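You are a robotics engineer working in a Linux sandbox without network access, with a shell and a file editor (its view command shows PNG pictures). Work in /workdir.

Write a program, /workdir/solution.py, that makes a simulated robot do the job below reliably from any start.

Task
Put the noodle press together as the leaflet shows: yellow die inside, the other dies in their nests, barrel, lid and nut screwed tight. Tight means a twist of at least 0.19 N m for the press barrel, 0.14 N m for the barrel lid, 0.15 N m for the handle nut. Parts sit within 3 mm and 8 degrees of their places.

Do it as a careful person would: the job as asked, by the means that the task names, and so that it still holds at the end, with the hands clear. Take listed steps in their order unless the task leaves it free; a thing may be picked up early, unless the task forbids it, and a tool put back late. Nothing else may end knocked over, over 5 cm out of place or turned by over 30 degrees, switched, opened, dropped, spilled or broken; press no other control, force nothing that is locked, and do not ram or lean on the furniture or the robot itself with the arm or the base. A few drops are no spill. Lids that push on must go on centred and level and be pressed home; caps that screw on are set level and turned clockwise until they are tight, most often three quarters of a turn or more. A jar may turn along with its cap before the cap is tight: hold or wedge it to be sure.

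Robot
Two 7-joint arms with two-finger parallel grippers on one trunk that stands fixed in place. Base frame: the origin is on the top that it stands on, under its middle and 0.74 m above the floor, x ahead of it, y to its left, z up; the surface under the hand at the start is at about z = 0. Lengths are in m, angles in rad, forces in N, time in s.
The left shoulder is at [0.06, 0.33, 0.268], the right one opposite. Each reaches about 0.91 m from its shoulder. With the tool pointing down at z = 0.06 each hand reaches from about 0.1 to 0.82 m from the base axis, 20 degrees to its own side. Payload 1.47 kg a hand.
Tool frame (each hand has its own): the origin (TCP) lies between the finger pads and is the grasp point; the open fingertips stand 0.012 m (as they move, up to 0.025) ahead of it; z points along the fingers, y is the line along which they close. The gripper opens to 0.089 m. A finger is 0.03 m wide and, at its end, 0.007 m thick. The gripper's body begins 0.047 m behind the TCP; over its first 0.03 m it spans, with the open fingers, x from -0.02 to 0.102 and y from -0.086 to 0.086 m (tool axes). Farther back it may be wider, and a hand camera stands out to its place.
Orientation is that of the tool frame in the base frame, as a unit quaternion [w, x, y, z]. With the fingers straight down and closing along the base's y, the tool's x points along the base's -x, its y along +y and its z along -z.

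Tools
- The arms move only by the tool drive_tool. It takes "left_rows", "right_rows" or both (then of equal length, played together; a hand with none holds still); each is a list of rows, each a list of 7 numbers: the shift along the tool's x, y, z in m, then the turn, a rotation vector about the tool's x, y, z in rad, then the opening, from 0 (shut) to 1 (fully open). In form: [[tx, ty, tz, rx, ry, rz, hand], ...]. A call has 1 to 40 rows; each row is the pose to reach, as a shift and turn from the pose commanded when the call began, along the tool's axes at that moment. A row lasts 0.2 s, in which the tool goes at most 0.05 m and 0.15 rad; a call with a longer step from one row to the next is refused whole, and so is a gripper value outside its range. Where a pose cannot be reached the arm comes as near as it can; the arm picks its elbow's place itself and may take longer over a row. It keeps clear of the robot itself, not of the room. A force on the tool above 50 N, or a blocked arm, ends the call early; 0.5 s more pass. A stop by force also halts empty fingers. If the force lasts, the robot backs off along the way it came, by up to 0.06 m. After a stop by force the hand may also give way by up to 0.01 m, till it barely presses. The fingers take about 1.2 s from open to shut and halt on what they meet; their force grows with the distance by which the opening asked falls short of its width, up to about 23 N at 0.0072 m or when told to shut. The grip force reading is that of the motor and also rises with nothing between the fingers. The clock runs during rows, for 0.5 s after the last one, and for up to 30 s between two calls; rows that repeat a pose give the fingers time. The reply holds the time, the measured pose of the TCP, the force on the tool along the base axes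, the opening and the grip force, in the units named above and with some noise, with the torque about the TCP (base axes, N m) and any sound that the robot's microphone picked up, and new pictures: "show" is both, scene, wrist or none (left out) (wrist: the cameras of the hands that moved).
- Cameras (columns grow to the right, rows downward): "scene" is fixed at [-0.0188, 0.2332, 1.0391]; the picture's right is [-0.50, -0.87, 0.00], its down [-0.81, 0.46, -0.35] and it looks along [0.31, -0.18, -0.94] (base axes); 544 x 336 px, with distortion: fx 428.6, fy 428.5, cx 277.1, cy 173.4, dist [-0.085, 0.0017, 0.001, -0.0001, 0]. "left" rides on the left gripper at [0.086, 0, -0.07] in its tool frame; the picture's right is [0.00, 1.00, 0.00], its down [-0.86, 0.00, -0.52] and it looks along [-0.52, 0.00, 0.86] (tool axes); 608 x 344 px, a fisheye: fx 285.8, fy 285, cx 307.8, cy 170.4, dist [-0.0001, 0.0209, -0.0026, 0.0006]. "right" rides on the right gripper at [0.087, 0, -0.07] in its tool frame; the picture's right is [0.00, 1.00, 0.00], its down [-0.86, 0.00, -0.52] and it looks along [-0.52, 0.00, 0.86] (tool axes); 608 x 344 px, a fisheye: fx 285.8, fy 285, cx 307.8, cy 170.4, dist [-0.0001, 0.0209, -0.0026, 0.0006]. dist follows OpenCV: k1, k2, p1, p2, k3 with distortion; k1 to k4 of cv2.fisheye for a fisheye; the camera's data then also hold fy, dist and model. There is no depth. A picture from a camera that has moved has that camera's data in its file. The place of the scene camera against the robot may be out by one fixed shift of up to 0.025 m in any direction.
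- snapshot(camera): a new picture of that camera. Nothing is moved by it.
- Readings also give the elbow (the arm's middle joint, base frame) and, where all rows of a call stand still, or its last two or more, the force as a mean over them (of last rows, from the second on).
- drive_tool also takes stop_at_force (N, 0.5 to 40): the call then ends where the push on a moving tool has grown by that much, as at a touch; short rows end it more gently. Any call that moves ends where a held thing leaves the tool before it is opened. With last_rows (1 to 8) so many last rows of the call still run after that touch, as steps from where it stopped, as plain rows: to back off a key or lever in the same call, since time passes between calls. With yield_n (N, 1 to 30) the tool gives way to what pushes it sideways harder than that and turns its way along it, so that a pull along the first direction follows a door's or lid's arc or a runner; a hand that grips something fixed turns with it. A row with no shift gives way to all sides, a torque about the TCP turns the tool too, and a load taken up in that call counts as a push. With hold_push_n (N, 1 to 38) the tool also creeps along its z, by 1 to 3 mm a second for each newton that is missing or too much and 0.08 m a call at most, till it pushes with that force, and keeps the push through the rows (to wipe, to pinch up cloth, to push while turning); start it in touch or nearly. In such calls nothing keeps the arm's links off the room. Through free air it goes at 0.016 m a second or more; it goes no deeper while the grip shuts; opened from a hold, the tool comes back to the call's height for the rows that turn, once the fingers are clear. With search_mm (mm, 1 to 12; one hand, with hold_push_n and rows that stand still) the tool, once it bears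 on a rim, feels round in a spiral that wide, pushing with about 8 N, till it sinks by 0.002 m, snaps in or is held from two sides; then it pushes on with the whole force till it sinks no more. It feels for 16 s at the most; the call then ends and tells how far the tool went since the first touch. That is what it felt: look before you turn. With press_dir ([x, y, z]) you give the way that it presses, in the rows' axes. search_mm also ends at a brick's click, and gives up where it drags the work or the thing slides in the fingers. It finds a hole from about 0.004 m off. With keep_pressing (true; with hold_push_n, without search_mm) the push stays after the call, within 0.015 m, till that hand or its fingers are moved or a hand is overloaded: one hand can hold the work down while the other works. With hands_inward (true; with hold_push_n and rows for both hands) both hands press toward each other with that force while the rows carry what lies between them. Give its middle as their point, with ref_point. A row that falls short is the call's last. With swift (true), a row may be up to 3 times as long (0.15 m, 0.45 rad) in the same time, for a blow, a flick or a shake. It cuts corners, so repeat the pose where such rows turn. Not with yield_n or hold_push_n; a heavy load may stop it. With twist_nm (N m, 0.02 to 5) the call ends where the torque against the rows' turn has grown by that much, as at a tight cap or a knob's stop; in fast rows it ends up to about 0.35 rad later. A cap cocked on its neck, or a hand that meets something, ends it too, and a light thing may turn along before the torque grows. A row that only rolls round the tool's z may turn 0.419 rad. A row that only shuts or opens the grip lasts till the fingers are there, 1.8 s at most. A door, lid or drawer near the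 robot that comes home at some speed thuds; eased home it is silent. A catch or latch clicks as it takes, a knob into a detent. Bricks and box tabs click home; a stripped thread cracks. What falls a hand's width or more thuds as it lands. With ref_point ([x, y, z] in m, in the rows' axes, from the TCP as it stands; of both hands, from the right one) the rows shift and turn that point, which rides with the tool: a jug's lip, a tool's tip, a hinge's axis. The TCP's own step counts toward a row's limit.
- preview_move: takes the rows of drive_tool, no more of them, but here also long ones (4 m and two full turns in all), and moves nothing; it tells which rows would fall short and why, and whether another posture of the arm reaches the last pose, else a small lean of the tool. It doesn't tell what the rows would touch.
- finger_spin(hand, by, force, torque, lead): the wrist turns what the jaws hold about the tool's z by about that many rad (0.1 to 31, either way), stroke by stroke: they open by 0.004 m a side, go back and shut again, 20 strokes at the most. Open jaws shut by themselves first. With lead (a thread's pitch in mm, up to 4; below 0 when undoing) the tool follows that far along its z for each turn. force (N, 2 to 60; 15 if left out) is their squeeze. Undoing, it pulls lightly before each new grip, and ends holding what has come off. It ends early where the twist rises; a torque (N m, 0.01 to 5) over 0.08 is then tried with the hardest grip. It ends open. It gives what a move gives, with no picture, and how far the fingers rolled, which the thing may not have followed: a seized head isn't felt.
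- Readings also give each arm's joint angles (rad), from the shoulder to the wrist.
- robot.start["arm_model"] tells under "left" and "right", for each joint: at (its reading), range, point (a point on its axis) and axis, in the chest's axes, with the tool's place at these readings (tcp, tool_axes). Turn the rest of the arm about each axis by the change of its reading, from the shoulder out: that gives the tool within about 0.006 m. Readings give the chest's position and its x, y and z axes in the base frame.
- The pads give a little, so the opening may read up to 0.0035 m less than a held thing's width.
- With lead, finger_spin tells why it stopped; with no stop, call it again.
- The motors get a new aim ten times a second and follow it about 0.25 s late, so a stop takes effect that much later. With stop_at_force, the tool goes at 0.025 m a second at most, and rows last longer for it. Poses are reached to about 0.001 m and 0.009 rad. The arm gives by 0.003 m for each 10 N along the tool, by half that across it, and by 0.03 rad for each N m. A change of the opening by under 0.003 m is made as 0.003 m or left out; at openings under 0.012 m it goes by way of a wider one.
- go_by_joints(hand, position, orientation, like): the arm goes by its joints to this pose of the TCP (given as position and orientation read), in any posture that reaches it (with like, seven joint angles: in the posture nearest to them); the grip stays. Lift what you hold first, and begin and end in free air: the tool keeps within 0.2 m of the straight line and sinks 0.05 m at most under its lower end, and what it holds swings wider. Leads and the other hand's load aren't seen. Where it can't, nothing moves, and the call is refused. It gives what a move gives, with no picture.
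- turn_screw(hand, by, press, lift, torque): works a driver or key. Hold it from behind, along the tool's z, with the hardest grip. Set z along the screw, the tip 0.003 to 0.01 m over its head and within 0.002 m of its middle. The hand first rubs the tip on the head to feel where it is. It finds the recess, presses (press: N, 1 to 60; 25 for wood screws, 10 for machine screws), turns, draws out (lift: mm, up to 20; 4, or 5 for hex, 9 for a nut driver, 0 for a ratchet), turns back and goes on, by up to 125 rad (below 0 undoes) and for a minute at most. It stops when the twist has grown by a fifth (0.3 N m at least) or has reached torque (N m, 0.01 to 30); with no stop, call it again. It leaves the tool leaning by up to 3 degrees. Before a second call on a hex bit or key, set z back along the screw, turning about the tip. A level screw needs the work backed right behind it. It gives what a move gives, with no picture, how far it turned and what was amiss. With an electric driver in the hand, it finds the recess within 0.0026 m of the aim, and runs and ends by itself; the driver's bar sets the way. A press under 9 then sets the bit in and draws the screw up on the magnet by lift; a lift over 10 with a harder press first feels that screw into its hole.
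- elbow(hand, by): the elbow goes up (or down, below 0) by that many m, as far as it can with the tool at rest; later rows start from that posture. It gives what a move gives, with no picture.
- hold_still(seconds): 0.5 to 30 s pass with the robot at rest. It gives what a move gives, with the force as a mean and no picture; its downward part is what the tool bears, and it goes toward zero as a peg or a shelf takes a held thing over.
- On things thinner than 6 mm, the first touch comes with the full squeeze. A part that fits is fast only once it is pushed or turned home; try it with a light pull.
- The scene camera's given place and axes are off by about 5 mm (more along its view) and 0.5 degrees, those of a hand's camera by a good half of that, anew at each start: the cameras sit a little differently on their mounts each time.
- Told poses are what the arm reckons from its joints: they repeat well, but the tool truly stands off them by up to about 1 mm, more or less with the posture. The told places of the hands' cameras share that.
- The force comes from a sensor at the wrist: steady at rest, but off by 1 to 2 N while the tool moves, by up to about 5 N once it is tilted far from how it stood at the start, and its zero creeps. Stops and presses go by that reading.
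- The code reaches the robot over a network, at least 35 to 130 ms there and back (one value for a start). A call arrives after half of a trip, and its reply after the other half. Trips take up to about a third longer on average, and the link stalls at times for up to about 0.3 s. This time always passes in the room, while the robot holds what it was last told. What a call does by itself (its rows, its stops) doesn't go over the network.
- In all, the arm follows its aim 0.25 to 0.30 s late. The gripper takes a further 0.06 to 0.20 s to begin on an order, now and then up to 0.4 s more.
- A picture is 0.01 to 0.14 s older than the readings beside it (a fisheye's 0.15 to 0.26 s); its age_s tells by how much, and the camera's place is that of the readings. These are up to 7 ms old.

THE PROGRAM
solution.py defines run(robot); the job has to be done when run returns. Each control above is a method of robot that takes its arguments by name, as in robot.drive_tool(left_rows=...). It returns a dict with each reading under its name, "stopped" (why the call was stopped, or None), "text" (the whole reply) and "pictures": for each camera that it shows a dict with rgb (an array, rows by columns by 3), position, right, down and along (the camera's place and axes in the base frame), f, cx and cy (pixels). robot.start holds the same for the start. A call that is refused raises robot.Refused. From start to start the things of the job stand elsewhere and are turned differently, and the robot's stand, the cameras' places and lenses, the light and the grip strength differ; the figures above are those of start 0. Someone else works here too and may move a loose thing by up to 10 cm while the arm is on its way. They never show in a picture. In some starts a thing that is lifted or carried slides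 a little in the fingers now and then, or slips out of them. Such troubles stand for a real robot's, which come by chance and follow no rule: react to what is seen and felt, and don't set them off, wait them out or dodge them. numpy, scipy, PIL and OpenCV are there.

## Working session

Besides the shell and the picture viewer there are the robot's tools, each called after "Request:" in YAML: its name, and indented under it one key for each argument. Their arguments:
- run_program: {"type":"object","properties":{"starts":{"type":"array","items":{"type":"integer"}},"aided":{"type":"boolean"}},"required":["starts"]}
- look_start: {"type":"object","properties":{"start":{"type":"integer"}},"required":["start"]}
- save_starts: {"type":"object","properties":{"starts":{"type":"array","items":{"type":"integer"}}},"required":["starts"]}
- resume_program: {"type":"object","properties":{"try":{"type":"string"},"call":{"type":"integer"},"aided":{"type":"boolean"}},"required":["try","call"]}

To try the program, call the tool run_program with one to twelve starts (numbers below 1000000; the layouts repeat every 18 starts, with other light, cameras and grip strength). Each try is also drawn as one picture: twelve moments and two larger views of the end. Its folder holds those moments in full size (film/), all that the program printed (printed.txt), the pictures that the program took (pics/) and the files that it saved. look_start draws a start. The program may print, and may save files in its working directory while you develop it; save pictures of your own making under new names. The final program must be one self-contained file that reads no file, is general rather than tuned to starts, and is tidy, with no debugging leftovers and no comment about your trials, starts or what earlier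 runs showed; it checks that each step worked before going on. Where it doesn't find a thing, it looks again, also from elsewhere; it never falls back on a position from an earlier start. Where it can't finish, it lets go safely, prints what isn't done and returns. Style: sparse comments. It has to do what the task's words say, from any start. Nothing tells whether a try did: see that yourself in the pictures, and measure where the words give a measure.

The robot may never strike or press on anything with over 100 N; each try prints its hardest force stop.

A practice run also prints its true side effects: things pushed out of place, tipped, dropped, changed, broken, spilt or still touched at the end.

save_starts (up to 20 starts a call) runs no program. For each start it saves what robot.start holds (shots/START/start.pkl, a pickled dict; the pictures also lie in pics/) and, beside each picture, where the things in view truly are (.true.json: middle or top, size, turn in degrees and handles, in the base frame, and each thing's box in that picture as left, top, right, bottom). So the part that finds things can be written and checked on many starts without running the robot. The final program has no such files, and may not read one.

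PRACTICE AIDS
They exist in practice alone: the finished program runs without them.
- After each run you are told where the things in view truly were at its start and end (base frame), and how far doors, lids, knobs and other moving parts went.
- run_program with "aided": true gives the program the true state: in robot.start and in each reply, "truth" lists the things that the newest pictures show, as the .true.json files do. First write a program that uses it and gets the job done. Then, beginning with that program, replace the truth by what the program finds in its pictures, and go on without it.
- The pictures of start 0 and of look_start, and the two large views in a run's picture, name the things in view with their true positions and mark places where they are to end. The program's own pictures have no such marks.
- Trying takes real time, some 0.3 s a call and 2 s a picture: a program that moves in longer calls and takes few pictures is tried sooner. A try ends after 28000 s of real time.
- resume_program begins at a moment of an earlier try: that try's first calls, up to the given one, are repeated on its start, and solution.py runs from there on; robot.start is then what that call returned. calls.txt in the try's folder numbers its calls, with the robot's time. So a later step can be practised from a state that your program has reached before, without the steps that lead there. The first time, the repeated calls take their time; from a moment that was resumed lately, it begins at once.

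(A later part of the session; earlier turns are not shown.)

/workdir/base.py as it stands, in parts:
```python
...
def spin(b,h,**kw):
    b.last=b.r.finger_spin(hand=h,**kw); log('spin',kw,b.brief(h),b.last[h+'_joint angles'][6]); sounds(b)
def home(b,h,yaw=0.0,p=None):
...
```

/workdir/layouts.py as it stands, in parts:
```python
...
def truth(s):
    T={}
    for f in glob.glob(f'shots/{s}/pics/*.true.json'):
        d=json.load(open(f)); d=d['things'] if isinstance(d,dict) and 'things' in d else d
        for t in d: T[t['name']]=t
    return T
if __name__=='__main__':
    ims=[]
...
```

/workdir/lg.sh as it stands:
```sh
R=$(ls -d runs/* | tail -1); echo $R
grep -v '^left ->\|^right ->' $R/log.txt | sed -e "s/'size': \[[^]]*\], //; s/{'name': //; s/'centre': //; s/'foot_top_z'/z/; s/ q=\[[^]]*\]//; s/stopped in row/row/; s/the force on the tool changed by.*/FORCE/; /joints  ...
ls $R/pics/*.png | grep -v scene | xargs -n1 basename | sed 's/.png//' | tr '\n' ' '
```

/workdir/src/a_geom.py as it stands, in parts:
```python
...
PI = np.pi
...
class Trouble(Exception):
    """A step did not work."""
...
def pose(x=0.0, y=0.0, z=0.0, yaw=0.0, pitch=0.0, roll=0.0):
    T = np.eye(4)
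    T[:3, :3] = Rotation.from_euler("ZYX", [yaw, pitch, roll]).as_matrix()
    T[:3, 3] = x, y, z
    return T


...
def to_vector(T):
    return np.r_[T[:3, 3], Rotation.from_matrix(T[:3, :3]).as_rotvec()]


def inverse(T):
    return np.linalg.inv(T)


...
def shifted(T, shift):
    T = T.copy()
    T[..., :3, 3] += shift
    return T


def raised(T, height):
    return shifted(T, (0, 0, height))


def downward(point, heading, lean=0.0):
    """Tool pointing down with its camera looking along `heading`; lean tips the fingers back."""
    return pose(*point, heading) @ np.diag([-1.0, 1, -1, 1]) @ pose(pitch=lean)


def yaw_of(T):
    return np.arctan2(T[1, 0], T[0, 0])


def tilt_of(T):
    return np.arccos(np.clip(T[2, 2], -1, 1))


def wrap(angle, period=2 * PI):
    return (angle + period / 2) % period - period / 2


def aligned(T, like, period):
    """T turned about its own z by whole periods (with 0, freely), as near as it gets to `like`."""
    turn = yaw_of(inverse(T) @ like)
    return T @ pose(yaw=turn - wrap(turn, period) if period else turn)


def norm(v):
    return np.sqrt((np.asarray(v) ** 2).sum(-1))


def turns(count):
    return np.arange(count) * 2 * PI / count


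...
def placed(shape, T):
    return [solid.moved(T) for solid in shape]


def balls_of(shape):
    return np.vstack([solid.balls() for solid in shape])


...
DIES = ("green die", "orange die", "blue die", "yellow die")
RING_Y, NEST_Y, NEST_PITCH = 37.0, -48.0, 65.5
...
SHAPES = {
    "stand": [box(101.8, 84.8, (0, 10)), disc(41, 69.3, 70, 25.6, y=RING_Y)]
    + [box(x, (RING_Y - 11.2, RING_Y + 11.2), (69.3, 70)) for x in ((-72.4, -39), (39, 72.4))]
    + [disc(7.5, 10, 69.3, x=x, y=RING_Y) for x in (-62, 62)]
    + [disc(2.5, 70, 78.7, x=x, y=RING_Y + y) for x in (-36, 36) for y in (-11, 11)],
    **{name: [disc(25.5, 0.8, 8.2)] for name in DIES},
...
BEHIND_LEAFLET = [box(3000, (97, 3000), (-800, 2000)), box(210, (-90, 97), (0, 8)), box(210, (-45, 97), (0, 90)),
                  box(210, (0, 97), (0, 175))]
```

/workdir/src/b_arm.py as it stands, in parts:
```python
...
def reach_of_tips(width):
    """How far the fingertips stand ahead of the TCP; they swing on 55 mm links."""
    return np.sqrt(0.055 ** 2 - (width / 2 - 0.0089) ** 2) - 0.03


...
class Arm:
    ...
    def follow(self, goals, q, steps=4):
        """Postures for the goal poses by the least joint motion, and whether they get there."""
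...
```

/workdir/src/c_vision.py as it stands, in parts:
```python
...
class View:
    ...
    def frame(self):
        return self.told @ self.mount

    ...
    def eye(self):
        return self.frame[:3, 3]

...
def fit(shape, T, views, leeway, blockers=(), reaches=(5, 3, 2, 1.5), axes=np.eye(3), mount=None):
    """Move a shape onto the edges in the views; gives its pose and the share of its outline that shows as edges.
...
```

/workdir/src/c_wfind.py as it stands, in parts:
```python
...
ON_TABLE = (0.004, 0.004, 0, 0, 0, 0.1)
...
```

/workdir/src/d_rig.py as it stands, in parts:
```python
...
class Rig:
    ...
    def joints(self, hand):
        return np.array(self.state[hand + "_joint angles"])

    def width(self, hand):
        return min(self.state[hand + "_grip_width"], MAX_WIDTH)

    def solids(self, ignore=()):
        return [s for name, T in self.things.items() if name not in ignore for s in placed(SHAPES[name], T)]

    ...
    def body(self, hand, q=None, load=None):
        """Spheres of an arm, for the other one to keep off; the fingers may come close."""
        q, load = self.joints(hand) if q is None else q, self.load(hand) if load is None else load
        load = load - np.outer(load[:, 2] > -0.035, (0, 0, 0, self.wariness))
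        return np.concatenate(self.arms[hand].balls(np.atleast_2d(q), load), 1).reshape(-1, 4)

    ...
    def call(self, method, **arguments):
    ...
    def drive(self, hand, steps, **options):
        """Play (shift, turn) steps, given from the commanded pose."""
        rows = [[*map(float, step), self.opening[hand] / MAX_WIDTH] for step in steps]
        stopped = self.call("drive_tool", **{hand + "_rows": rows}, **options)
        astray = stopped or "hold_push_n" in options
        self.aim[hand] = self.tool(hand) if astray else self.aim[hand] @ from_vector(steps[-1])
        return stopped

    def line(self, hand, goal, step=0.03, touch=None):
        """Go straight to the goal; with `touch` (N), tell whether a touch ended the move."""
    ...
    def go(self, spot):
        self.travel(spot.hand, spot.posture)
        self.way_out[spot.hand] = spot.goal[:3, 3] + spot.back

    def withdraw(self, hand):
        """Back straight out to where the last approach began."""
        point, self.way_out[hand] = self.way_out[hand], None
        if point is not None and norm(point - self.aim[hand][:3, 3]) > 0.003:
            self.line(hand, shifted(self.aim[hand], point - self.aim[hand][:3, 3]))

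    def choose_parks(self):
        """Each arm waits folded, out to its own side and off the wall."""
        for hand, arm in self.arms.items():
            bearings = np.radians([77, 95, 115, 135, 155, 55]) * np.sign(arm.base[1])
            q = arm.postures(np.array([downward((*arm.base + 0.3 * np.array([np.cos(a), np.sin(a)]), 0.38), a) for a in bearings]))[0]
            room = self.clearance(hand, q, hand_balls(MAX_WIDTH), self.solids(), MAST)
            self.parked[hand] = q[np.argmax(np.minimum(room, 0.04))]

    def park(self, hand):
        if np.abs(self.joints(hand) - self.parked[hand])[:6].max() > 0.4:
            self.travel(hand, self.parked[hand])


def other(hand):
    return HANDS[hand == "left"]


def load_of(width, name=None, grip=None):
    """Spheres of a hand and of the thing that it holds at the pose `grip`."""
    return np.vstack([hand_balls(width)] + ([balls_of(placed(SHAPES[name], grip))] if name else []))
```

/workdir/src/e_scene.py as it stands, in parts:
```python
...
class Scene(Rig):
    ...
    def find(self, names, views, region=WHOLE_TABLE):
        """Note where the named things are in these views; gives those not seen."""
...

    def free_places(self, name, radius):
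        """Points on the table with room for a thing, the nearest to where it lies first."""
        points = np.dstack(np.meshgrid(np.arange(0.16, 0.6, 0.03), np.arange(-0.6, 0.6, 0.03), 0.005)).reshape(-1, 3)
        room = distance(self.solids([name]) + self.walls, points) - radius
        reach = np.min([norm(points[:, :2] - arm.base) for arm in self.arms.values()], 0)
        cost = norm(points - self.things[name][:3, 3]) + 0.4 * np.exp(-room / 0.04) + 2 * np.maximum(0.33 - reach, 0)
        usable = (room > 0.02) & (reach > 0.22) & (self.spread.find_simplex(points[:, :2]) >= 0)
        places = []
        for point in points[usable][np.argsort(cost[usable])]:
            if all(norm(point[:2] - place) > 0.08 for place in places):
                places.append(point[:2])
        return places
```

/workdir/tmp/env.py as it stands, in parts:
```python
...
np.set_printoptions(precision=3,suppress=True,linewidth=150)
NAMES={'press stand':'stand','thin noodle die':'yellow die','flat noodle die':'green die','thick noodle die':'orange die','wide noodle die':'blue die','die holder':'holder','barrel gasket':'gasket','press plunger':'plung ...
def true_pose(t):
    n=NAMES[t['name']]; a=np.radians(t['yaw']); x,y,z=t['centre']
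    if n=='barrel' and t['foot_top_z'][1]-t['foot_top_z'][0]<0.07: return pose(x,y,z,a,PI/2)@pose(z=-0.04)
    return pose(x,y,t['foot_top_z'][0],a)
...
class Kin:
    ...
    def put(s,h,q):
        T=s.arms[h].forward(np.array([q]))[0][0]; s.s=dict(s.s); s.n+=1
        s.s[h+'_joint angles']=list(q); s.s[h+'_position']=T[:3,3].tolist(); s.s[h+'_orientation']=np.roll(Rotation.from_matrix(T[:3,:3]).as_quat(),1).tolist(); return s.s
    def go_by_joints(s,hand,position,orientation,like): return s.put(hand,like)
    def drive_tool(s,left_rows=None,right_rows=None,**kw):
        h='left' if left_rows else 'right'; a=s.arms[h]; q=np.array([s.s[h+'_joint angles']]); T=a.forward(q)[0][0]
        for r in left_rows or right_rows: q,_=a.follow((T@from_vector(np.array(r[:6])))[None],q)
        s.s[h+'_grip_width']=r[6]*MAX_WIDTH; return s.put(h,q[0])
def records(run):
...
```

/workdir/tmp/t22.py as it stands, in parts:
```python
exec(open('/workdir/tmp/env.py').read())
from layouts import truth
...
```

```bash
cd /workdir; sed -n 1,200p explib.py | cut -c1-200 | head -90; ls runs | head -20; grep -h -i 'rolled\|twist\|first touch\|search\|thud\|sound' runs/0[01]*/log.txt | cut -c1-420 | sort | uniq | shuf -n 22 --random-source=/etc/passwd
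```

```text
002_start3
003_start3
004_start3
005_start13
006_start13
007_start13
008_start13
009_start13
010_start13
011_start13
012_start13
013_start13
014_start13
015_start13
016_start13
017_start3
018_start3
019_start3
020_start10
020_start18
   TXT fingers rolled: 0.017
   TXT fingers rolled: 3.002
spin {'by': 6.0, 'force': 20, 'torque': 0.2, 'lead': 3} t=436.8 p=[0.4447, 0.0426, 0.1799] q=[0.0, 0.28, 0.96, 0.003] F=[-0.5, 0.3, -0.6] T=[-0.05, -0.07, 0.01] w=0.0732 gf=0.0 stop=the twist at the wrist rose to the torque asked for -1.838
   TXT stopped: the twist at the wrist rose to the torque asked for
   TXT fingers rolled: 21.118
spin {'by': 6.0, 'force': 20, 'torque': 0.2, 'lead': 3} t=436.0 p=[0.4443, 0.0426, 0.1811] q=[0.002, 0.278, 0.961, -0.002] F=[-0.1, 0.4, -0.5] T=[-0.07, 0.0, 0.01] w=0.0736 gf=0.0 stop=the twist at the wrist rose to the torque asked for -1.833
spin {'by': 25.0, 'force': 20, 'torque': 0.25, 'lead': 3} t=236.4 p=[0.4448, 0.0424, 0.1569] q=[-0.001, 0.999, -0.053, 0.004] F=[-0.2, -0.1, -0.3] T=[0.01, -0.03, 0.01] w=0.0648 gf=0.1 stop=the twist at the wrist rose to the torque asked for 0.871
   TXT fingers rolled: 7.645
   TXT fingers rolled: 12.008
spin {'by': 25.0, 'force': 20, 'torque': 0.25, 'lead': 3} t=239.1 p=[0.4451, 0.0404, 0.1564] q=[-0.001, -0.475, 0.88, -0.004] F=[-0.6, -0.2, -0.6] T=[0.02, -0.09, 0.02] w=0.064 gf=0.1 stop=the twist at the wrist rose to the torque asked for -0.77
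   L t=678.1 p=[0.4254, 0.0974, 0.1951] q=[0.577, 0.409, 0.577, -0.409] F=[0.2, 0.0, 1.6] T=[0.24, 0.01, -0.1] w=0.024 gf=27.7 stop=the twist at the wrist rose to the torque asked for
spin {'by': 12.0, 'force': 20, 'torque': 0.2, 'lead': 1.25} t=678.1 p=[0.4453, 0.0417, 0.2332] q=[0.003, 0.885, -0.465, -0.003] F=[-0.9, 0.5, -0.7] T=[-0.08, -0.13, 0.0] w=0.0392 gf=0.0 stop=the twist at the wrist rose to the torque asked for 1.745
   TXT fingers rolled: 2.409
   TXT fingers rolled: 15.464
   TXT fingers rolled: 16.633
   TXT fingers rolled: 0.0
```

```bash
cd /workdir; for r in 010 011 012 013 014 015 016; do echo == $r; grep -v '^left ->\|^right ->' runs/${r}_*/log.txt | cut -c1-230 | sed -e "s/'size': \[[^]]*\], //; s/{'name': //; s/'centre': //; s/'foot_top_z'/z/; s/ q=\[[^]]*\]//" | tail -22; done | cut -c1-200 | head -150
```

```text
== 010
grip 0.051 t=289.8 p=[0.2215, -0.1412, 0.0288] F=[0.1, 0.2, -0.3] T=[-0.05, -0.03, 0.01] w=0.058 gf=27.2 stop=None
lower t=305.6 p=[0.4448, 0.043, 0.193] F=[-0.6, -1.0, -0.2] T=[-0.07, 0.01, 0.0] w=0.058 gf=27.5 stop=stopped in row 36 (right hand): the force on the tool changed by as much as was asked; the command
   TRUTH 'barrel lid', [0.444, 0.044, 0.173], 'yaw': -75.0, 'tilt': 0, z: [0.164, 0.182]}
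   TRUTH 'press plunger', [0.444, 0.043, 0.147], 'yaw': 123.0, 'tilt': 0, z: [0.081, 0.213]}
spin {'by': 25.0, 'force': 20, 'torque': 0.2, 'lead': 3} t=373.3 p=[0.445, 0.0424, 0.1826] F=[-0.2, 0.2, -0.7] T=[-0.05, -0.04, 0.01] w=0.0724 gf=0.2 stop=None 3.063
   TXT fingers rolled: 21.118
   TXT strokes: 7
   TRUTH 'barrel lid', [0.445, 0.043, 0.162], 'yaw': 170.0, 'tilt': 0, z: [0.153, 0.171]}
   TRUTH 'press stand', [0.41, 0.03, 0.04], 'yaw': -71.0, 'tilt': 0, z: [0.0, 0.079]}
   TRUTH 'press barrel', [0.445, 0.043, 0.126], 'yaw': -47.0, 'tilt': 0, z: [0.086, 0.166]}
   TRUTH 'press plunger', [0.445, 0.044, 0.147], 'yaw': 120.0, 'tilt': 0, z: [0.081, 0.213]}
grip 0.08 t=374.5 p=[0.445, 0.0424, 0.1826] F=[-0.4, 0.2, -0.5] T=[-0.05, -0.06, 0.01] w=0.0804 gf=0.0 stop=None
home t=383.1 p=[0.3601, -0.3604, 0.3304] F=[0.0, 0.4, -0.7] T=[-0.07, 0.0, 0.01] w=0.0804 gf=0.0 stop=None [0.78, -0.782, -0.583, 2.267, -0.396, 1.566, -2.8]
===== buffer ring
grip 0.02 t=395.6 p=[0.2454, -0.0467, 0.0274] F=[-0.1, 0.0, -0.3] T=[-0.02, 0.0, 0.02] w=0.0252 gf=16.2 stop=None
lower t=409.3 p=[0.4454, 0.0431, 0.212] F=[0.0, 0.2, -0.4] T=[-0.04, 0.04, 0.01] w=0.0276 gf=27.7 stop=stopped in row 27 (right hand): the force on the tool changed by as much as was asked; the comm
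   TRUTH 'buffer ring', [0.445, 0.043, 0.191], 'yaw': 21.0, 'tilt': 0, z: [0.185, 0.197]}
   TRUTH 'press plunger', [0.445, 0.043, 0.147], 'yaw': 120.0, 'tilt': 0, z: [0.081, 0.214]}
grip 0.05 t=410.8 p=[0.4454, 0.0431, 0.2117] F=[0.1, 0.2, -0.5] T=[-0.05, 0.03, 0.02] w=0.0496 gf=0.1 stop=None
   TRUTH 'buffer ring', [0.445, 0.043, 0.177], 'yaw': 25.0, 'tilt': 0, z: [0.171, 0.183]}
   TRUTH 'press plunger', [0.445, 0.043, 0.147], 'yaw': 120.0, 'tilt': 0, z: [0.081, 0.213]}
CALLMARK 411.9
== 011
   TRUTH 'handle nut', [0.444, 0.043, 0.217], 'yaw': -52.0, 'tilt': 0, z: [0.209, 0.226]}
   TRUTH 'press handle', [0.444, 0.043, 0.195], 'yaw': 148.0, 'tilt': 0, z: [0.187, 0.203]}
   TRUTH 'press plunger', [0.444, 0.043, 0.147], 'yaw': -37.0, 'tilt': 0, z: [0.081, 0.214]}
spin {'by': 12.0, 'force': 20, 'torque': 0.2, 'lead': 1.25} t=638.6 p=[0.4451, 0.0431, 0.2364] F=[-0.7, 0.4, -0.3] T=[-0.06, -0.1, 0.01] w=0.0388 gf=0.0 stop=None 2.517
   TXT fingers rolled: 12.008
   TXT strokes: 5
   TRUTH 'handle nut', [0.445, 0.044, 0.217], 'yaw': -20.0, 'tilt': 0, z: [0.208, 0.225]}
   TRUTH 'press handle', [0.445, 0.044, 0.195], 'yaw': -118.0, 'tilt': 0, z: [0.187, 0.203]}
   TRUTH 'press plunger', [0.445, 0.044, 0.147], 'yaw': 56.0, 'tilt': 0, z: [0.081, 0.214]}
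spin {'by': 12.0, 'force': 20, 'torque': 0.2, 'lead': 1.25} t=689.4 p=[0.4443, 0.0418, 0.2367] F=[-0.5, 0.6, -0.3] T=[-0.1, -0.07, 0.0] w=0.0384 gf=0.0 stop=None 1.977
   TXT fingers rolled: 12.008
   TXT strokes: 5
   TRUTH 'handle nut', [0.444, 0.043, 0.217], 'yaw': 12.0, 'tilt': 0, z: [0.208, 0.225]}
   TRUTH 'press handle', [0.444, 0.043, 0.195], 'yaw': 18.0, 'tilt': 0, z: [0.187, 0.203]}
   TRUTH 'press plunger', [0.444, 0.043, 0.147], 'yaw': -168.0, 'tilt': 0, z: [0.081, 0.214]}
spin {'by': 12.0, 'force': 20, 'torque': 0.2, 'lead': 1.25} t=740.7 p=[0.4452, 0.042, 0.2362] F=[-1.0, 0.4, -0.4] T=[-0.07, -0.14, -0.01] w=0.0384 gf=0.1 stop=None 1.415
   TXT fingers rolled: 12.008
   TXT strokes: 5
   TRUTH 'handle nut', [0.444, 0.042, 0.216], 'yaw': 43.0, 'tilt': 0, z: [0.208, 0.225]}
   TRUTH 'press handle', [0.444, 0.042, 0.195], 'yaw': 90.0, 'tilt': 0, z: [0.187, 0.203]}
   TRUTH 'press plunger', [0.444, 0.042, 0.147], 'yaw': -96.0, 'tilt': 0, z: [0.081, 0.214]}
grip 0.05 t=742.1 p=[0.4452, 0.042, 0.2362] F=[-0.6, 0.5, -0.6] T=[-0.09, -0.1, -0.01] w=0.0504 gf=0.0 stop=None
== 012
   TRUTH 'press plunger', [0.444, 0.043, 0.147], 'yaw': 115.0, 'tilt': 0, z: [0.081, 0.214]}
   L t=601.2 p=[0.4255, 0.0974, 0.1952] F=[0.5, 0.1, 1.8] T=[0.23, -0.01, -0.11] w=0.024 gf=27.1 stop=None
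spin {'by': 12.0, 'force': 20, 'torque': 0.2, 'lead': 1.25} t=651.7 p=[0.4444, 0.0418, 0.2337] F=[-0.7, 0.3, -0.3] T=[-0.05, -0.1, 0.0] w=0.0392 gf=0.0 stop=None 2.499
   TXT fingers rolled: 12.008
   TXT strokes: 5
   TRUTH 'handle nut', [0.444, 0.043, 0.212], 'yaw': -12.0, 'tilt': 0, z: [0.203, 0.22]}
   TRUTH 'press handle', [0.444, 0.043, 0.195], 'yaw': -71.0, 'tilt': 0, z: [0.187, 0.203]}
   TRUTH 'press plunger', [0.444, 0.043, 0.147], 'yaw': 115.0, 'tilt': 0, z: [0.081, 0.214]}
   L t=651.7 p=[0.4255, 0.0974, 0.1952] F=[0.9, 0.2, 1.8] T=[0.24, -0.01, -0.15] w=0.024 gf=27.0 stop=None
spin {'by': 12.0, 'force': 20, 'torque': 0.2, 'lead': 1.25} t=678.1 p=[0.4453, 0.0417, 0.2332] F=[-0.9, 0.5, -0.7] T=[-0.08, -0.13, 0.0] w=0.0392 gf=0.0 stop=the twist at the wrist rose to the torq
   TXT fingers rolled: 2.409
   TXT strokes: 3
   TXT stopped: the twist at the wrist rose to the torque asked for
   TRUTH 'handle nut', [0.444, 0.043, 0.211], 'yaw': 160.0, 'tilt': 0, z: [0.203, 0.22]}
   TRUTH 'press handle', [0.444, 0.043, 0.195], 'yaw': -71.0, 'tilt': 0, z: [0.187, 0.203]}
   TRUTH 'press plunger', [0.444, 0.043, 0.147], 'yaw': 115.0, 'tilt': 0, z: [0.081, 0.214]}
   L t=678.1 p=[0.4254, 0.0974, 0.1951] F=[0.2, 0.0, 1.6] T=[0.24, 0.01, -0.1] w=0.024 gf=27.7 stop=the twist at the wrist rose to the torque asked for
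grip 0.05 t=679.3 p=[0.4453, 0.0417, 0.2331] F=[-0.7, 0.5, -0.4] T=[-0.09, -0.11, 0.0] w=0.05 gf=0.1 stop=None
grip 0.05 t=681.8 p=[0.4254, 0.0974, 0.195] F=[0.2, 0.1, 1.5] T=[0.18, -0.02, -0.08] w=0.05 gf=0.1 stop=None
   TRUTH 'handle nut', [0.444, 0.043, 0.211], 'yaw': 160.0, 'tilt': 0, z: [0.203, 0.22]}
   TRUTH 'press handle', [0.444, 0.043, 0.195], 'yaw': -71.0, 'tilt': 0, z: [0.187, 0.203]}
   TRUTH 'press plunger', [0.444, 0.043, 0.147], 'yaw': 115.0, 'tilt': 0, z: [0.081, 0.214]}
== 013
   TRUTH 'press handle', [0.444, 0.043, 0.195], 'yaw': -71.0, 'tilt': 0, z: [0.187, 0.203]}
   TRUTH 'handle nut', [0.444, 0.043, 0.217], 'yaw': -116.0, 'tilt': 0, z: [0.209, 0.226]}
   TRUTH 'press plunger', [0.444, 0.043, 0.147], 'yaw': 115.0, 'tilt': 0, z: [0.081, 0.214]}
t=502.1 p=[0.4451, 0.0427, 0.2381] F=[-0.2, 0.1, 0.1] T=[-0.07, -0.04, 0.02] w=0.0256 gf=27.5 stop=None [1.014, 0.218, -0.272, 1.749, 0.066, 1.18, -2.112]
push t=503.6 p=[0.4455, 0.0431, 0.2378] F=[-1.3, -2.9, 9.9] T=[-0.18, 0.06, 0.03] w=0.0256 gf=26.8 stop=None
turn 5.01 t=507.7 p=[0.4455, 0.0437, 0.2366] F=[-1.1, -2.0, 10.0] T=[-0.08, -0.02, 0.03] w=0.0256 gf=26.5 stop=None 2.833
   TXT right joints allow a turn about the tool's z of: [0.175, -5.934]
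   TRUTH 'handle nut', [0.445, 0.044, 0.216], 'yaw': -44.0, 'tilt': 0, z: [0.208, 0.225]}
   TRUTH 'press handle', [0.445, 0.044, 0.195], 'yaw': -73.0, 'tilt': 0, z: [0.187, 0.203]}
grip 0.036 t=509.5 p=[0.4452, 0.0435, 0.2366] F=[-0.3, 0.4, -0.6] T=[-0.07, -0.04, 0.02] w=0.0356 gf=0.2 stop=None
== 014
   TXT right joints allow a turn about the tool's z of: [0.175, -5.934]
   TRUTH 'handle nut', [0.445, 0.044, 0.216], 'yaw': -37.0, 'tilt': 0, z: [0.207, 0.224]}
   TRUTH 'press handle', [0.445, 0.044, 0.195], 'yaw': -76.0, 'tilt': 0, z: [0.187, 0.203]}
grip 0.036 t=536.8 p=[0.4457, 0.0436, 0.228] F=[-0.1, 0.2, -0.5] T=[-0.04, -0.01, 0.01] w=0.0356 gf=0.0 stop=None
grip 0.018 t=542.3 p=[0.4444, 0.0426, 0.2197] F=[-0.2, 0.2, -0.3] T=[-0.05, -0.03, 0.0] w=0.0256 gf=28.3 stop=None
push t=543.8 p=[0.4454, 0.0435, 0.22] F=[-3.0, -2.4, 11.2] T=[-0.07, 0.0, 0.01] w=0.0256 gf=26.8 stop=None
turn 5.71 t=550.0 p=[0.4451, 0.0434, 0.2195] F=[-1.3, -2.6, 9.5] T=[-0.07, 0.01, 0.07] w=0.0256 gf=27.5 stop=None 2.826
   TXT right joints allow a turn about the tool's z of: [0.175, -5.934]
   TRUTH 'handle nut', [0.445, 0.045, 0.216], 'yaw': -94.0, 'tilt': 1, z: [0.207, 0.224]}
   TRUTH 'press handle', [0.445, 0.045, 0.195], 'yaw': -118.0, 'tilt': 1, z: [0.186, 0.204]}
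grip 0.036 t=551.6 p=[0.4451, 0.0432, 0.2196] F=[-0.2, 0.1, -0.4] T=[-0.04, -0.03, 0.01] w=0.0364 gf=0.0 stop=None
grip 0.018 t=557.1 p=[0.4446, 0.0428, 0.212] F=[-0.3, 0.3, -0.3] T=[-0.06, -0.04, 0.0] w=0.0252 gf=27.6 stop=None
push t=558.6 p=[0.4468, 0.0441, 0.2092] F=[-2.7, -3.2, 15.8] T=[-0.11, -0.09, 0.01] w=0.024 gf=25.7 stop=None
turn 5.7 t=560.4 p=[0.4464, 0.043, 0.2084] F=[-1.1, -0.8, 0.4] T=[-0.1, -0.01, 0.01] w=0.024 gf=26.1 stop=stopped in row 5 (right hand): the torque grew by the amount asked; the commanded pose is now 
   TXT right joints allow a turn about the tool's z of: [4.887, -1.396]
   TXT stopped in row 5 (right hand): the torque grew by the amount asked; the commanded pose is now the measured one
   TRUTH 'handle nut', [0.446, 0.044, 0.216], 'yaw': 149.0, 'tilt': 0, z: [0.207, 0.224]}
   TRUTH 'press handle', [0.446, 0.044, 0.195], 'yaw': 149.0, 'tilt': 1, z: [0.186, 0.204]}
grip 0.05 t=562.0 p=[0.4464, 0.043, 0.2084] F=[-0.1, 0.0, -0.8] T=[-0.01, -0.03, 0.01] w=0.0504 gf=0.1 stop=None
   TRUTH 'handle nut', [0.445, 0.044, 0.216], 'yaw': 148.0, 'tilt': 0, z: [0.207, 0.224]}
   TRUTH 'press handle', [0.445, 0.044, 0.195], 'yaw': 149.0, 'tilt': 0, z: [0.187, 0.203]}
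   TRUTH 'press plunger', [0.445, 0.044, 0.147], 'yaw': -25.0, 'tilt': 0, z: [0.081, 0.214]}
== 015
grip 0.0888 t=8.0 p=[0.36, -0.1204, 0.3605] F=[0.1, 0.3, -0.2] T=[-0.04, 0.01, 0.01] w=0.0888 gf=0.2 stop=None
hand t=14.9 p=[0.3605, 0.1161, 0.4578] F=[0.4, -0.3, 0.4] T=[0.06, -0.08, -0.06] w=0.0888 gf=0.0 stop=None
grip 0.05 t=17.3 p=[0.3601, -0.1205, 0.3604] F=[0.0, 0.4, -0.1] T=[-0.06, 0.0, 0.01] w=0.05 gf=0.1 stop=None
grip 0.0 t=19.7 p=[0.3605, -0.12, 0.3593] F=[0.1, 0.0, 0.1] T=[0.01, 0.02, 0.0] w=0.0 gf=20.8 stop=None
grip 0.05 t=23.9 p=[0.3599, -0.1198, 0.3602] F=[-0.3, 0.0, -0.2] T=[0.0, -0.04, 0.0] w=0.05 gf=0.0 stop=None
mast t=40.0 p=[0.228, 0.0692, 0.3692] F=[0.0, 0.5, -0.3] T=[-0.03, -0.03, 0.01] w=0.0888 gf=0.1 stop=None
mast t=42.4 p=[0.0933, -0.0002, 0.3315] F=[0.0, 0.4, 0.3] T=[-0.06, 0.04, 0.0] w=0.0888 gf=0.1 stop=None
home t=47.8 p=[0.3599, 0.3602, 0.3299] F=[0.2, 0.0, -0.2] T=[0.01, 0.03, 0.01] w=0.0888 gf=0.0 stop=None [0.784, -0.787, -0.586, 2.269, -0.398, 1.566, -2.794]
mast t=51.2 p=[0.1277, -0.1408, 0.3307] F=[-0.1, 1.4, -0.2] T=[-0.19, 0.0, 0.05] w=0.05 gf=0.0 stop=None
mast t=54.6 p=[0.0002, -0.1195, 0.3725] F=[0.2, 0.6, -0.5] T=[-0.06, 0.03, 0.0] w=0.05 gf=0.0 stop=None
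== 016
   TXT right joints allow a turn about the tool's z of: [5.236, -1.571]
12 -1.494 [-0.05, 0.0, 0.42] [0.0, 0.4, -0.3] [152.0, 6.0, 107.0, -71.0]
   TXT right joints allow a turn about the tool's z of: [5.061, -1.571]
13 -1.456 [-0.07, 0.01, 0.35] [0.1, 0.5, -0.3] [152.0, 6.0, 107.0, -71.0]
   TXT right joints allow a turn about the tool's z of: [5.061, -1.571]
14 -1.414 [-0.07, -0.05, 0.27] [-0.1, 0.4, -0.2] [152.0, 6.0, 107.0, -71.0]
   TXT right joints allow a turn about the tool's z of: [5.061, -1.745]
15 -1.372 [-0.04, 0.01, 0.15] [0.3, 0.1, -0.2] [152.0, 6.0, 107.0, -71.0]
   TXT right joints allow a turn about the tool's z of: [5.061, -1.745]
16 -1.332 [-0.08, -0.06, 0.27] [0.0, 0.1, -0.2] [152.0, 6.0, 107.0, -71.0]
   TXT right joints allow a turn about the tool's z of: [4.538, -1.745]
17 -1.307 [-0.1, 0.02, 0.7] [-1.3, 1.8, -0.3] [151.0, 6.0, 107.0, -71.0]
   TXT right joints allow a turn about the tool's z of: [4.887, -1.745]
18 -1.262 [-0.1, -0.1, 0.64] [1.8, -1.2, -0.3] [151.0, 6.0, 107.0, -71.0]
   TXT right joints allow a turn about the tool's z of: [4.887, -1.92]
19 -1.223 [-0.04, -0.11, 0.57] [1.3, 0.7, -0.5] [151.0, 6.0, 107.0, -71.0]
   TXT right joints allow a turn about the tool's z of: [4.887, -1.92]
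20 -1.185 [0.01, -0.05, 0.5] [0.2, 2.8, -0.5] [151.0, 6.0, 107.0, -71.0]
   TXT right joints allow a turn about the tool's z of: [4.712, -1.92]
21 -1.143 [-0.07, 0.0, 0.45] [0.7, -0.4, -0.7] [151.0, 6.0, 107.0, -71.0]
   TXT right joints allow a turn about the tool's z of: [4.712, -1.92]
grip 0.08 t=473.8 p=[0.4444, 0.0424, 0.1799] F=[0.0, 0.3, -0.8] T=[-0.05, 0.0, 0.02] w=0.0804 gf=0.1 stop=None
```

```bash
cd /workdir; cat > src/f_job.py <<'E'


# ---------------------------------------------------------------- the parts

class Part:
    """Given in mm: its width between the pads and the height of the fingertips over its foot, then the height of its foot
    where it meets the press, where lowering it ends, and where it belongs. A thread has a lead and a twist (N m) to reach."""

    def __init__(self, name, width, tips, entry, stop, home, place=(0, RING_Y), period=0.0, lead=0, twist=0.0,
                 headings=turns(16), aside=0.0, spare=20.0, squeeze=8.0, play=2.0):
        self.name, self.shape, self.period, self.lead, self.twist, self.headings = name, SHAPES[name], period, lead, twist, headings
        self.width, self.tips, self.entry, self.stop, self.home, self.aside, self.play = np.array([width, tips, entry, stop, home, aside, play]) / 1000
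        self.open, self.shut = (width + spare) / 1000, (width - squeeze) / 1000
        self.place = np.array(place) / 1000
        balls = balls_of(self.shape)
        self.length = max(solid.frame[2, 3] + solid.half[2] for solid in self.shape)
        self.radius = (norm(balls[:, :2]) + balls[:, 3]).max()

    def middle(self, T):
        return T[:3, 3] + self.length / 2 * T[:3, 2]

    def depth(self, T):
        """How far its lowest point lies under its middle."""
        return abs(T[2, 2]) * self.length / 2 + np.sin(tilt_of(T)) * self.radius

    def grips(self, T, leans):
        """Poses in the hand that it may get when it is taken from T."""
        if abs(T[2, 2]) < 0.7:
            heading = np.arctan2(T[1, 2], T[0, 2])
            tools = [downward(self.middle(T), heading + turn, lean) @ pose(z=-0.008) for turn in (0, PI) for lean in leans]
        else:
            foot = pose(*self.middle(T) - (0, 0, self.length / 2), yaw_of(T))
            tools = [foot @ downward((0, 0, self.tips), heading, lean) @ pose(0.013 * np.sign(lean), aside, -reach_of_tips(self.width))
                     for heading in self.headings for aside in {self.aside, -self.aside} for lean in leans]
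        return inverse(np.array(tools)) @ T


PARTS = [
    *(Part(name, 50.8, 3, 16, 12.5, 10, (k * NEST_PITCH, NEST_Y)) for k, name in zip((-1, 0, 1), DIES)),
    Part("holder", 58.8, 17, 73, 64, 64, period=PI),
    Part("yellow die", 50.8, 5, 94, 89, 72),
    Part("gasket", 8.4, 0, 94, 94, 81, headings=(PI / 2, -PI / 2), aside=21.1, spare=7.6, squeeze=8.4),
    Part("barrel", 50.8, 48, 94, 94, 86, lead=3, twist=0.33, spare=24),
    Part("plunger", 12, 95, 166, 81, 81, spare=28),
    Part("lid", 58, 7, 213, 164, 153, lead=3, twist=0.3),
    Part("buffer ring", 28, 3, 213, 186, 171, squeeze=6, play=17),
    Part("handle", 24, 3, 213, 187, 187, period=PI, headings=(0, PI)),
    Part("nut", 25.6, 4, 213, 209, 203, lead=1, twist=0.22),
]
HANDLE, NUT = PARTS[-2:]
LEANS = np.radians([0, 30, -30])
TURNING_LEANS = np.radians([50, 40, 60, -40, 0, 25, -25])


class Moved(Trouble):
    """A thing is not where it was."""


def best_of(spots):
    """The best spot for each hand and goal, in order."""
    best = {}
    for spot in sorted(spots, key=lambda s: s.cost):
        best.setdefault((spot.hand, spot.index), spot)
    return list(best.values())


def way_back(tools):
    return np.array([0, 0, 0.15]) - 0.1 * tools[..., :3, 2] * (1, 1, 0)


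# ---------------------------------------------------------------- taking things from the table

class Fetcher(Scene):
    """Picks parts up, by way of a better place on the table if need be."""

    def picks(self, part, T, leans):
        """Spots from which to take the part at T, each with the grip that it gives."""
        grips = part.grips(T, leans)
        tools = T @ inverse(grips)
        ignore = [part.name] + ["rest"] * (part.name == "gasket")
        costs = 1 + tools[:, 2, 2]
        spots = best_of(s for hand in HANDS for s in self.spots(hand, tools, way_back(tools), load_of(part.open), ignore, costs))
        return [(spot, grips[spot.index]) for spot in spots]

    def rests(self, part, hand, grip, point, attitude):
        """Spots that set the part down at a point of the table, turned like `attitude` but for its heading."""
        T = shifted(attitude, (0, 0, part.depth(attitude) + 0.006) - part.middle(attitude))
        tools = np.array([pose(*point, 0, yaw) @ T @ inverse(grip) for yaw in turns(16)])
        return self.spots(hand, tools, way_back(tools), load_of(part.open), [part.name])

    def sight(self, hand, part):
        """Look at a part that lies under the hand."""
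        before, view = self.things[part.name], self.look(hand)
        if self.find([part.name], [view], (part.middle(before)[:2], (0.14, 0.14))):
            raise Trouble(f"the {part.name} is gone")
        now = fit(part.shape, self.things[part.name], [view], ON_TABLE, self.solids([part.name]))[0]
        self.things[part.name] = now = aligned(now, before, PI if part.period or part.aside else 0)
        change = to_vector(inverse(before) @ now)
        if norm(change[:3]) > 0.008 or norm(change[3:]) > 0.15:
            raise Moved(f"the {part.name} has moved")
        return now

    def pick(self, part, spot, grip):
        hand = spot.hand
        self.park(other(hand))
        self.withdraw(hand)
        self.jaws(hand, part.open)
        self.go(spot)
        T = self.sight(hand, part)
        goal = T @ inverse(grip)
        above = part.middle(T)[2] + part.depth(T) + 0.05 - goal[2, 3]
        self.line(hand, shifted(goal, spot.back * above / spot.back[2]), touch=10)
        goal = self.sight(hand, part) @ inverse(grip)
        if part.tips:
            self.line(hand, goal, 0.005, touch=8)
        else:
            self.line(hand, raised(goal, -0.003), 0.003, touch=2.5)
        if self.tool(hand)[2, 3] > goal[2, 3] + 0.002:
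            raise Trouble(f"the fingers met something on the way to the {part.name}")
        if not -0.004 < self.jaws(hand, part.shut) - part.width < 0.005:
            raise Trouble(f"the fingers did not close on the {part.name}")
        grip = inverse(self.tool(hand)) @ self.things.pop(part.name)
        self.held[hand] = part.name, shifted(grip, (0, (inverse(goal) @ self.tool(hand))[1, 3], 0))
        self.withdraw(hand)

    def release(self, hand, part, T):
        self.held[hand], self.things[part.name] = None, T
        self.jaws(hand, min(part.open, part.width + 0.008))

    def put_down(self, part, spot):
        hand, grip = spot.hand, self.held[spot.hand][1]
        self.go(spot)
        self.line(hand, raised(spot.goal, 0.02), touch=10)
        self.line(hand, raised(spot.goal, -0.012), 0.003, touch=4)
        T = self.tool(hand) @ grip
        self.release(hand, part, raised(T, part.depth(T) - part.middle(T)[2]))
        self.jaws(hand, part.open)
        self.withdraw(hand)

    def relocate(self, part, useful):
        """Move the part to a place that is `useful`, and stand it up if this hand can."""
        T = self.things[part.name]
        upright = tilt_of(T) < 0.7
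        picks = self.picks(part, T, LEANS if upright else TURNING_LEANS)
        picks = [pick for hand in HANDS for pick in [p for p in picks if p[0].hand == hand][:8]]
        picks.sort(key=lambda pick: pick[0].cost)
        points = self.free_places(part.name, T[:3, 3], part.radius if upright else max(part.radius, part.length / 2))
        for attitude in [np.eye(4)] + [T] * (not upright):
            for point in points[:10]:
                if useful(pose(*point)):
                    for spot, grip in picks:
                        for rest in self.rests(part, spot.hand, grip, point, attitude)[:1]:
                            self.pick(part, spot, grip)
                            return self.put_down(part, rest)
        raise Trouble(f"no hand gets at the {part.name}")


# ---------------------------------------------------------------- building the press

class Job(Fetcher):

    def __init__(self, robot):
        super().__init__(robot)
        self.press, self.handle_turn = ["stand"], 0.0

    def target(self, part, height):
        return self.things["stand"] @ pose(*part.place, height, self.handle_turn * (part is HANDLE))

    def seats(self, part, hand, grip, others=None):
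        """Spots that lower the part into its place."""
        T = self.target(part, part.stop + 0.006)
        tools = [T @ pose(yaw=yaw) @ inverse(grip) for yaw in turns(2 if part.period else 16)]
        return self.spots(hand, tools, (0, 0, part.entry + 0.035 - part.stop), load_of(part.open), [part.name], others=others,
                          spin=bool(part.lead) or part is HANDLE)

    def plan(self, part, T):
        """The best pick after which the same hand can lower the part into its place."""
        seats, plans = {}, []
        for spot, grip in self.picks(part, T, [0]) if tilt_of(T) < 0.7 else []:
            key = spot.hand, spot.index * bool(part.period or part.aside)
            if key not in seats and (not plans or spot.cost < plans[0][0] - 0.5):
                seats[key] = self.seats(part, spot.hand, grip)[:1]
                plans = sorted(plans + [(spot.cost + seat.cost, spot, grip) for seat in seats[key]], key=lambda p: p[0])
        return plans[0][1:] if plans else None

    def fetch(self, part):
        for _ in range(8):
            try:
                plan = self.plan(part, self.things[part.name])
                if plan:
                    self.pick(part, *plan)
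                    return plan[0].hand
                self.relocate(part, lambda T: self.plan(part, T))
            except Moved as news:
                print(news)
        raise Trouble(f"the {part.name} does not come to hand")

    def sight_press(self, view, part, blockers):
        """Correct the place of the press from a view of where this part goes."""
        T = self.target(part, part.entry)
        shape = placed([s for name in self.press if name != part.name for s in placed(SHAPES[name], self.things[name])], inverse(T))
        seen, support = fit(shape, T, [view], (0.003, 0.003, 0, 0, 0, 0.01), blockers, (8, 5, 3, 2, 1.5))
        for name in self.press:
            self.things[name] = seen @ inverse(T) @ self.things[name]

    def sight_grip(self, hand, part, view):
        """Correct the pose of the part in the hand."""
        tool = self.tool(hand)
        T, support = fit(part.shape, tool @ self.held[hand][1], [view], (0.002, 0.0003, 0.002, 0.005, 0.02, 0.01),
                         reaches=(8, 5, 3, 2, 1.5), axes=tool[:3, :3])
        self.held[hand] = part.name, inverse(tool) @ T
        return T

    def insert(self, hand, part):
        spots = self.seats(part, hand, self.held[hand][1])
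        if not spots:
            raise Trouble(f"the {hand} hand cannot bring the {part.name} to its place")
        self.go(spots[0])
        view = self.look(hand)
        T = self.sight_grip(hand, part, view)
        self.sight_press(view, part, placed(part.shape, T))
        target = aligned(self.target(part, part.stop), T, part.period)
        level = pose(*T[:3, 3], yaw_of(T))
        goal = target @ inverse(level) @ self.tool(hand)
        self.line(hand, raised(goal, part.entry - part.stop + 0.008), touch=8)
        for _ in range(5):
            self.line(hand, raised(goal, -0.004), 0.003, touch=4)
            high = self.tool(hand)[2, 3] - goal[2, 3]
            if high < part.play:
                break
            if part is HANDLE and high < 0.02:
                self.find_square(hand)
            else:
                self.drive(hand, np.zeros((2, 6)), hold_push_n=6, search_mm=4)
            goal[:2, 3] = self.tool(hand)[:2, 3]
        else:
            raise Trouble(f"the {part.name} does not go in")
        self.line(hand, raised(self.aim[hand], 0.001))
        self.release(hand, part, self.target(part, part.stop if part.lead else part.home))
        self.withdraw(hand)

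    def find_square(self, hand):
        """Turn the handle, pressing lightly, till it has passed a square's quarter turn; then turn it back with the plunger."""
        before = self.aim[hand]
        way = -np.sign(self.joints(hand)[6] * (self.arms[hand].axes[6] @ self.arms[hand].tool[:3, 2]))
        self.drive(hand, np.outer(np.arange(1, 41), (0, 0, 0, 0, 0, 0.042 * way)), hold_push_n=3)
        self.line(hand, shifted(before, self.tool(hand)[:3, 3] - before[:3, 3]))

    def check(self, hand, part, height):
        """See whether the part sits in its place with its foot at this height."""
        view = self.look(hand)
        self.sight_press(view, part, placed(part.shape, self.target(part, height)))
        target = self.target(part, height)
        T, support = fit(part.shape, target, [view], (0.002, 0.002, 0.002, 0.05, 0.05, 0.05), self.solids([part.name]), (8, 5, 3, 2, 1.5))
        self.things[part.name] = target
        return T

    def place(self, part):
        if part is HANDLE:
            self.choose_handle_turn()
        hand = self.fetch(part)
        self.insert(hand, part)
        self.check(hand, part, part.stop if part.lead else part.home)
        self.press.append(part.name)

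    def turners(self, part, hands=HANDS, others=None):
        grip = part.grips(np.eye(4), [0])[0]
        return best_of(spot for hand in hands for spot in self.seats(part, hand, grip, others))

    def holds(self, headings):
        """The best pair of spots: one hand takes an end of the handle, level and along a heading, and the other the nut."""
        axis = self.target(HANDLE, HANDLE.home + 0.008)[:3, 3]
        tools = np.array([downward(axis, heading, -PI / 2) @ pose(z=-0.063) for heading in headings])
        costs = 0.3 * (np.abs(wrap(headings - yaw_of(self.things["stand"]), PI)) > 0.01)
        load, pairs = load_of(0.05), []
        for hold in best_of(s for hand in HANDS for s in self.spots(hand, tools, -0.06 * tools[:, :3, 2], load, ["handle", "nut"], costs)):
            if len(pairs) < 4:
                q = self.arms[hold.hand].follow(hold.goal[None], hold.posture[None], 8)[0]
                others = self.body(hold.hand, np.vstack([q, hold.posture]), load)
                pairs += [(hold, turner) for turner in self.turners(NUT, [other(hold.hand)], others)[:1]]
        if not pairs:
            raise Trouble("no hand can hold the handle")
        return min(pairs, key=lambda pair: pair[0].cost + pair[1].cost)

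    def choose_handle_turn(self):
        turn = turns(24)
        self.handle_turn = turn[self.holds(yaw_of(self.things["stand"]) + turn)[0].index] % PI

    def spin(self, hand, **options):
        stopped = self.call("finger_spin", hand=hand, force=20, **options)
        self.aim[hand], self.opening[hand] = self.tool(hand), self.width(hand)
        return stopped

    def tighten(self, part):
        hold = None
        if part is NUT:
            hold, spot = self.holds(yaw_of(self.things["handle"]) + turns(2))
        else:
            spot = self.turners(part)[0]
        hand = spot.hand
        self.park(other(hand))
        self.jaws(hand, part.open)
        self.go(spot)
        T = self.check(hand, part, part.stop)
        goal = shifted(spot.goal, np.r_[T[:2, 3] - spot.goal[:2, 3], -0.006])
        if self.line(hand, goal, 0.005, touch=6):
            raise Trouble(f"the fingers met something on the way to the {part.name}")
        if hold:
            self.jaws(hold.hand, 0.05)
            self.go(hold)
            self.line(hold.hand, hold.goal, 0.005, touch=6)
            self.jaws(hold.hand, HANDLE.shut)
        for _ in range(5):
            if self.spin(hand, by=12.0, torque=part.twist, lead=part.lead):
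                break
        self.spin(hand, by=1.0, torque=part.twist, lead=part.lead)
        self.things[part.name] = self.target(part, part.home)
        if hold:
            self.jaws(hold.hand, 0.05)
            self.withdraw(hold.hand)
            self.park(hold.hand)
            if self.handle_turn > 0.1:
                self.spin(hand, by=self.handle_turn)
                self.handle_turn = 0.0
                self.things["handle"] = self.target(HANDLE, HANDLE.home)
        self.withdraw(hand)
        self.check(hand, part, part.home)

    def work(self):
        self.survey([part.name for part in PARTS])
        for part in PARTS:
            self.place(part)
            if part.lead:
                self.tighten(part)
        for hand in HANDS:
            self.park(hand)


def run(robot):
    try:
        Job(robot).work()
    except Trouble as trouble:
        print("not done:", trouble)
E
python - <<'E'
s=open('/workdir/src/e_scene.py').read()
s=s.replace('''    def free_places(self, name, radius):
        """Points on the table with room for a thing, the nearest to where it lies first."""''','''    def free_places(self, name, near, radius):
        """Points on the table with room for a thing, the nearest first."""''').replace("norm(points - self.things[name][:3, 3]) +","norm(points - near) +")
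open('/workdir/src/e_scene.py','w').write(s)
E
cat > tmp/k1.py <<'E'
exec(open('/workdir/tmp/env.py').read())
from layouts import truth
import traceback
def things(k):
    T={NAMES[n]:true_pose(t) for n,t in truth(k).items() if n in NAMES}
    if k==14 and 'holder' not in T: T['holder']=pose(0.079,-0.099,0,np.radians(135))
    if 'rest' not in T: T['rest']=pose(*T['gasket'][:2,3],0,yaw_of(T['gasket']))
    T['gasket']=aligned(T['gasket'],T['rest'],0)
    return T
class KJob(Job):
    def look(s,h): return None
    def sight(s,h,p): return s.things[p.name]
    def sight_press(s,*a): pass
    def sight_grip(s,h,p,v): return s.tool(h)@s.held[h][1]
    def check(s,h,p,z): s.things[p.name]=s.target(p,z); return s.target(p,z)
    def survey(s,names):
        s.things=things(s.k); s.walls=placed(BEHIND_LEAFLET,s.things['leaflet']); s.choose_parks()
        s.spread=Delaunay([T[:2,3] for T in s.things.values()]+[a.base for a in s.arms.values()])
        for h in HANDS: s.robot.put(h,s.parked[h]); s.state=s.robot.s; s.aim[h]=s.tool(h)
    def jaws(s,h,w):
        s.robot.floor[h]=s.grabbing if w<s.grabbing else 0
        return super().jaws(h,w)
    grabbing=0
    def pick(s,p,spot,grip):
        s.grabbing=p.width; s.out.append(f"{p.name.split()[0]}:{spot.hand[0]}{spot.cost:.1f}"+(f"/{np.degrees(np.arccos(-spot.goal[2,2])):.0f}" if spot.goal[2,2]>-0.99 else ''))
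        super().pick(p,spot,grip)
    def put_down(s,p,spot): s.out.append(f'>{spot.cost:.1f}{spot.goal[:2,3].round(2)}'); super().put_down(p,spot)
    def holds(s,h):
        r=super().holds(h); s.out.append(f'hold {r[0].hand[0]}{r[0].cost:.1f}+{r[1].cost:.1f} {np.degrees(h[r[0].index]-yaw_of(s.things["stand"])):.0f}'); return r
    def place(s,p):
        try: super().place(p)
        except Trouble as e:
            s.out.append(f'!!{p.name}: {e}!!'); s.things[p.name]=s.target(p,p.home); s.held=dict.fromkeys(HANDS); s.press.append(p.name)
class K2(Kin):
    def __init__(s,k): super().__init__(k); s.floor=dict.fromkeys(HANDS,0)
    def drive_tool(s,**kw):
        r=super().drive_tool(**kw); h='left' if 'left_rows' in kw else 'right'; r[h+'_grip_width']=max(r[h+'_grip_width'],s.floor[h]); r['stopped']=None; return r
    def go_by_joints(s,**kw): r=super().go_by_joints(**kw); r['stopped']=None; return r
    def finger_spin(s,**kw): s.s=dict(s.s,stopped='twist'); return s.s
if __name__=='__main__':
  for k in map(int,sys.argv[1:]):
    j=KJob(K2(k)); j.k=k; j.out=[]; t=time.process_time()
    try: j.work()
    except Trouble as e: j.out.append('FAIL '+str(e))
    except Exception: traceback.print_exc()
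    print(k,f'{time.process_time()-t:.0f}s n={j.robot.n}',' '.join(j.out),flush=True)
E
export OMP_NUM_THREADS=1 OPENBLAS_NUM_THREADS=1; timeout 500 python tmp/k1.py 13
```

```text
13 29s n=310 green:r0.3 orange:r0.5/30 >0.2[0.37 0.33] orange:l0.6 blue:r0.3 holder:l0.6 yellow:r0.3 gasket:l0.3 barrel:r3.8/40 >2.6[ 0.43 -0.2 ] barrel:l0.1 plunger:r0.0 lid:l0.2 buffer:l0.4 hold r0.6+0.4 180 handle:r0.4 nut:l2.9 hold r0.6+0.5 180
```

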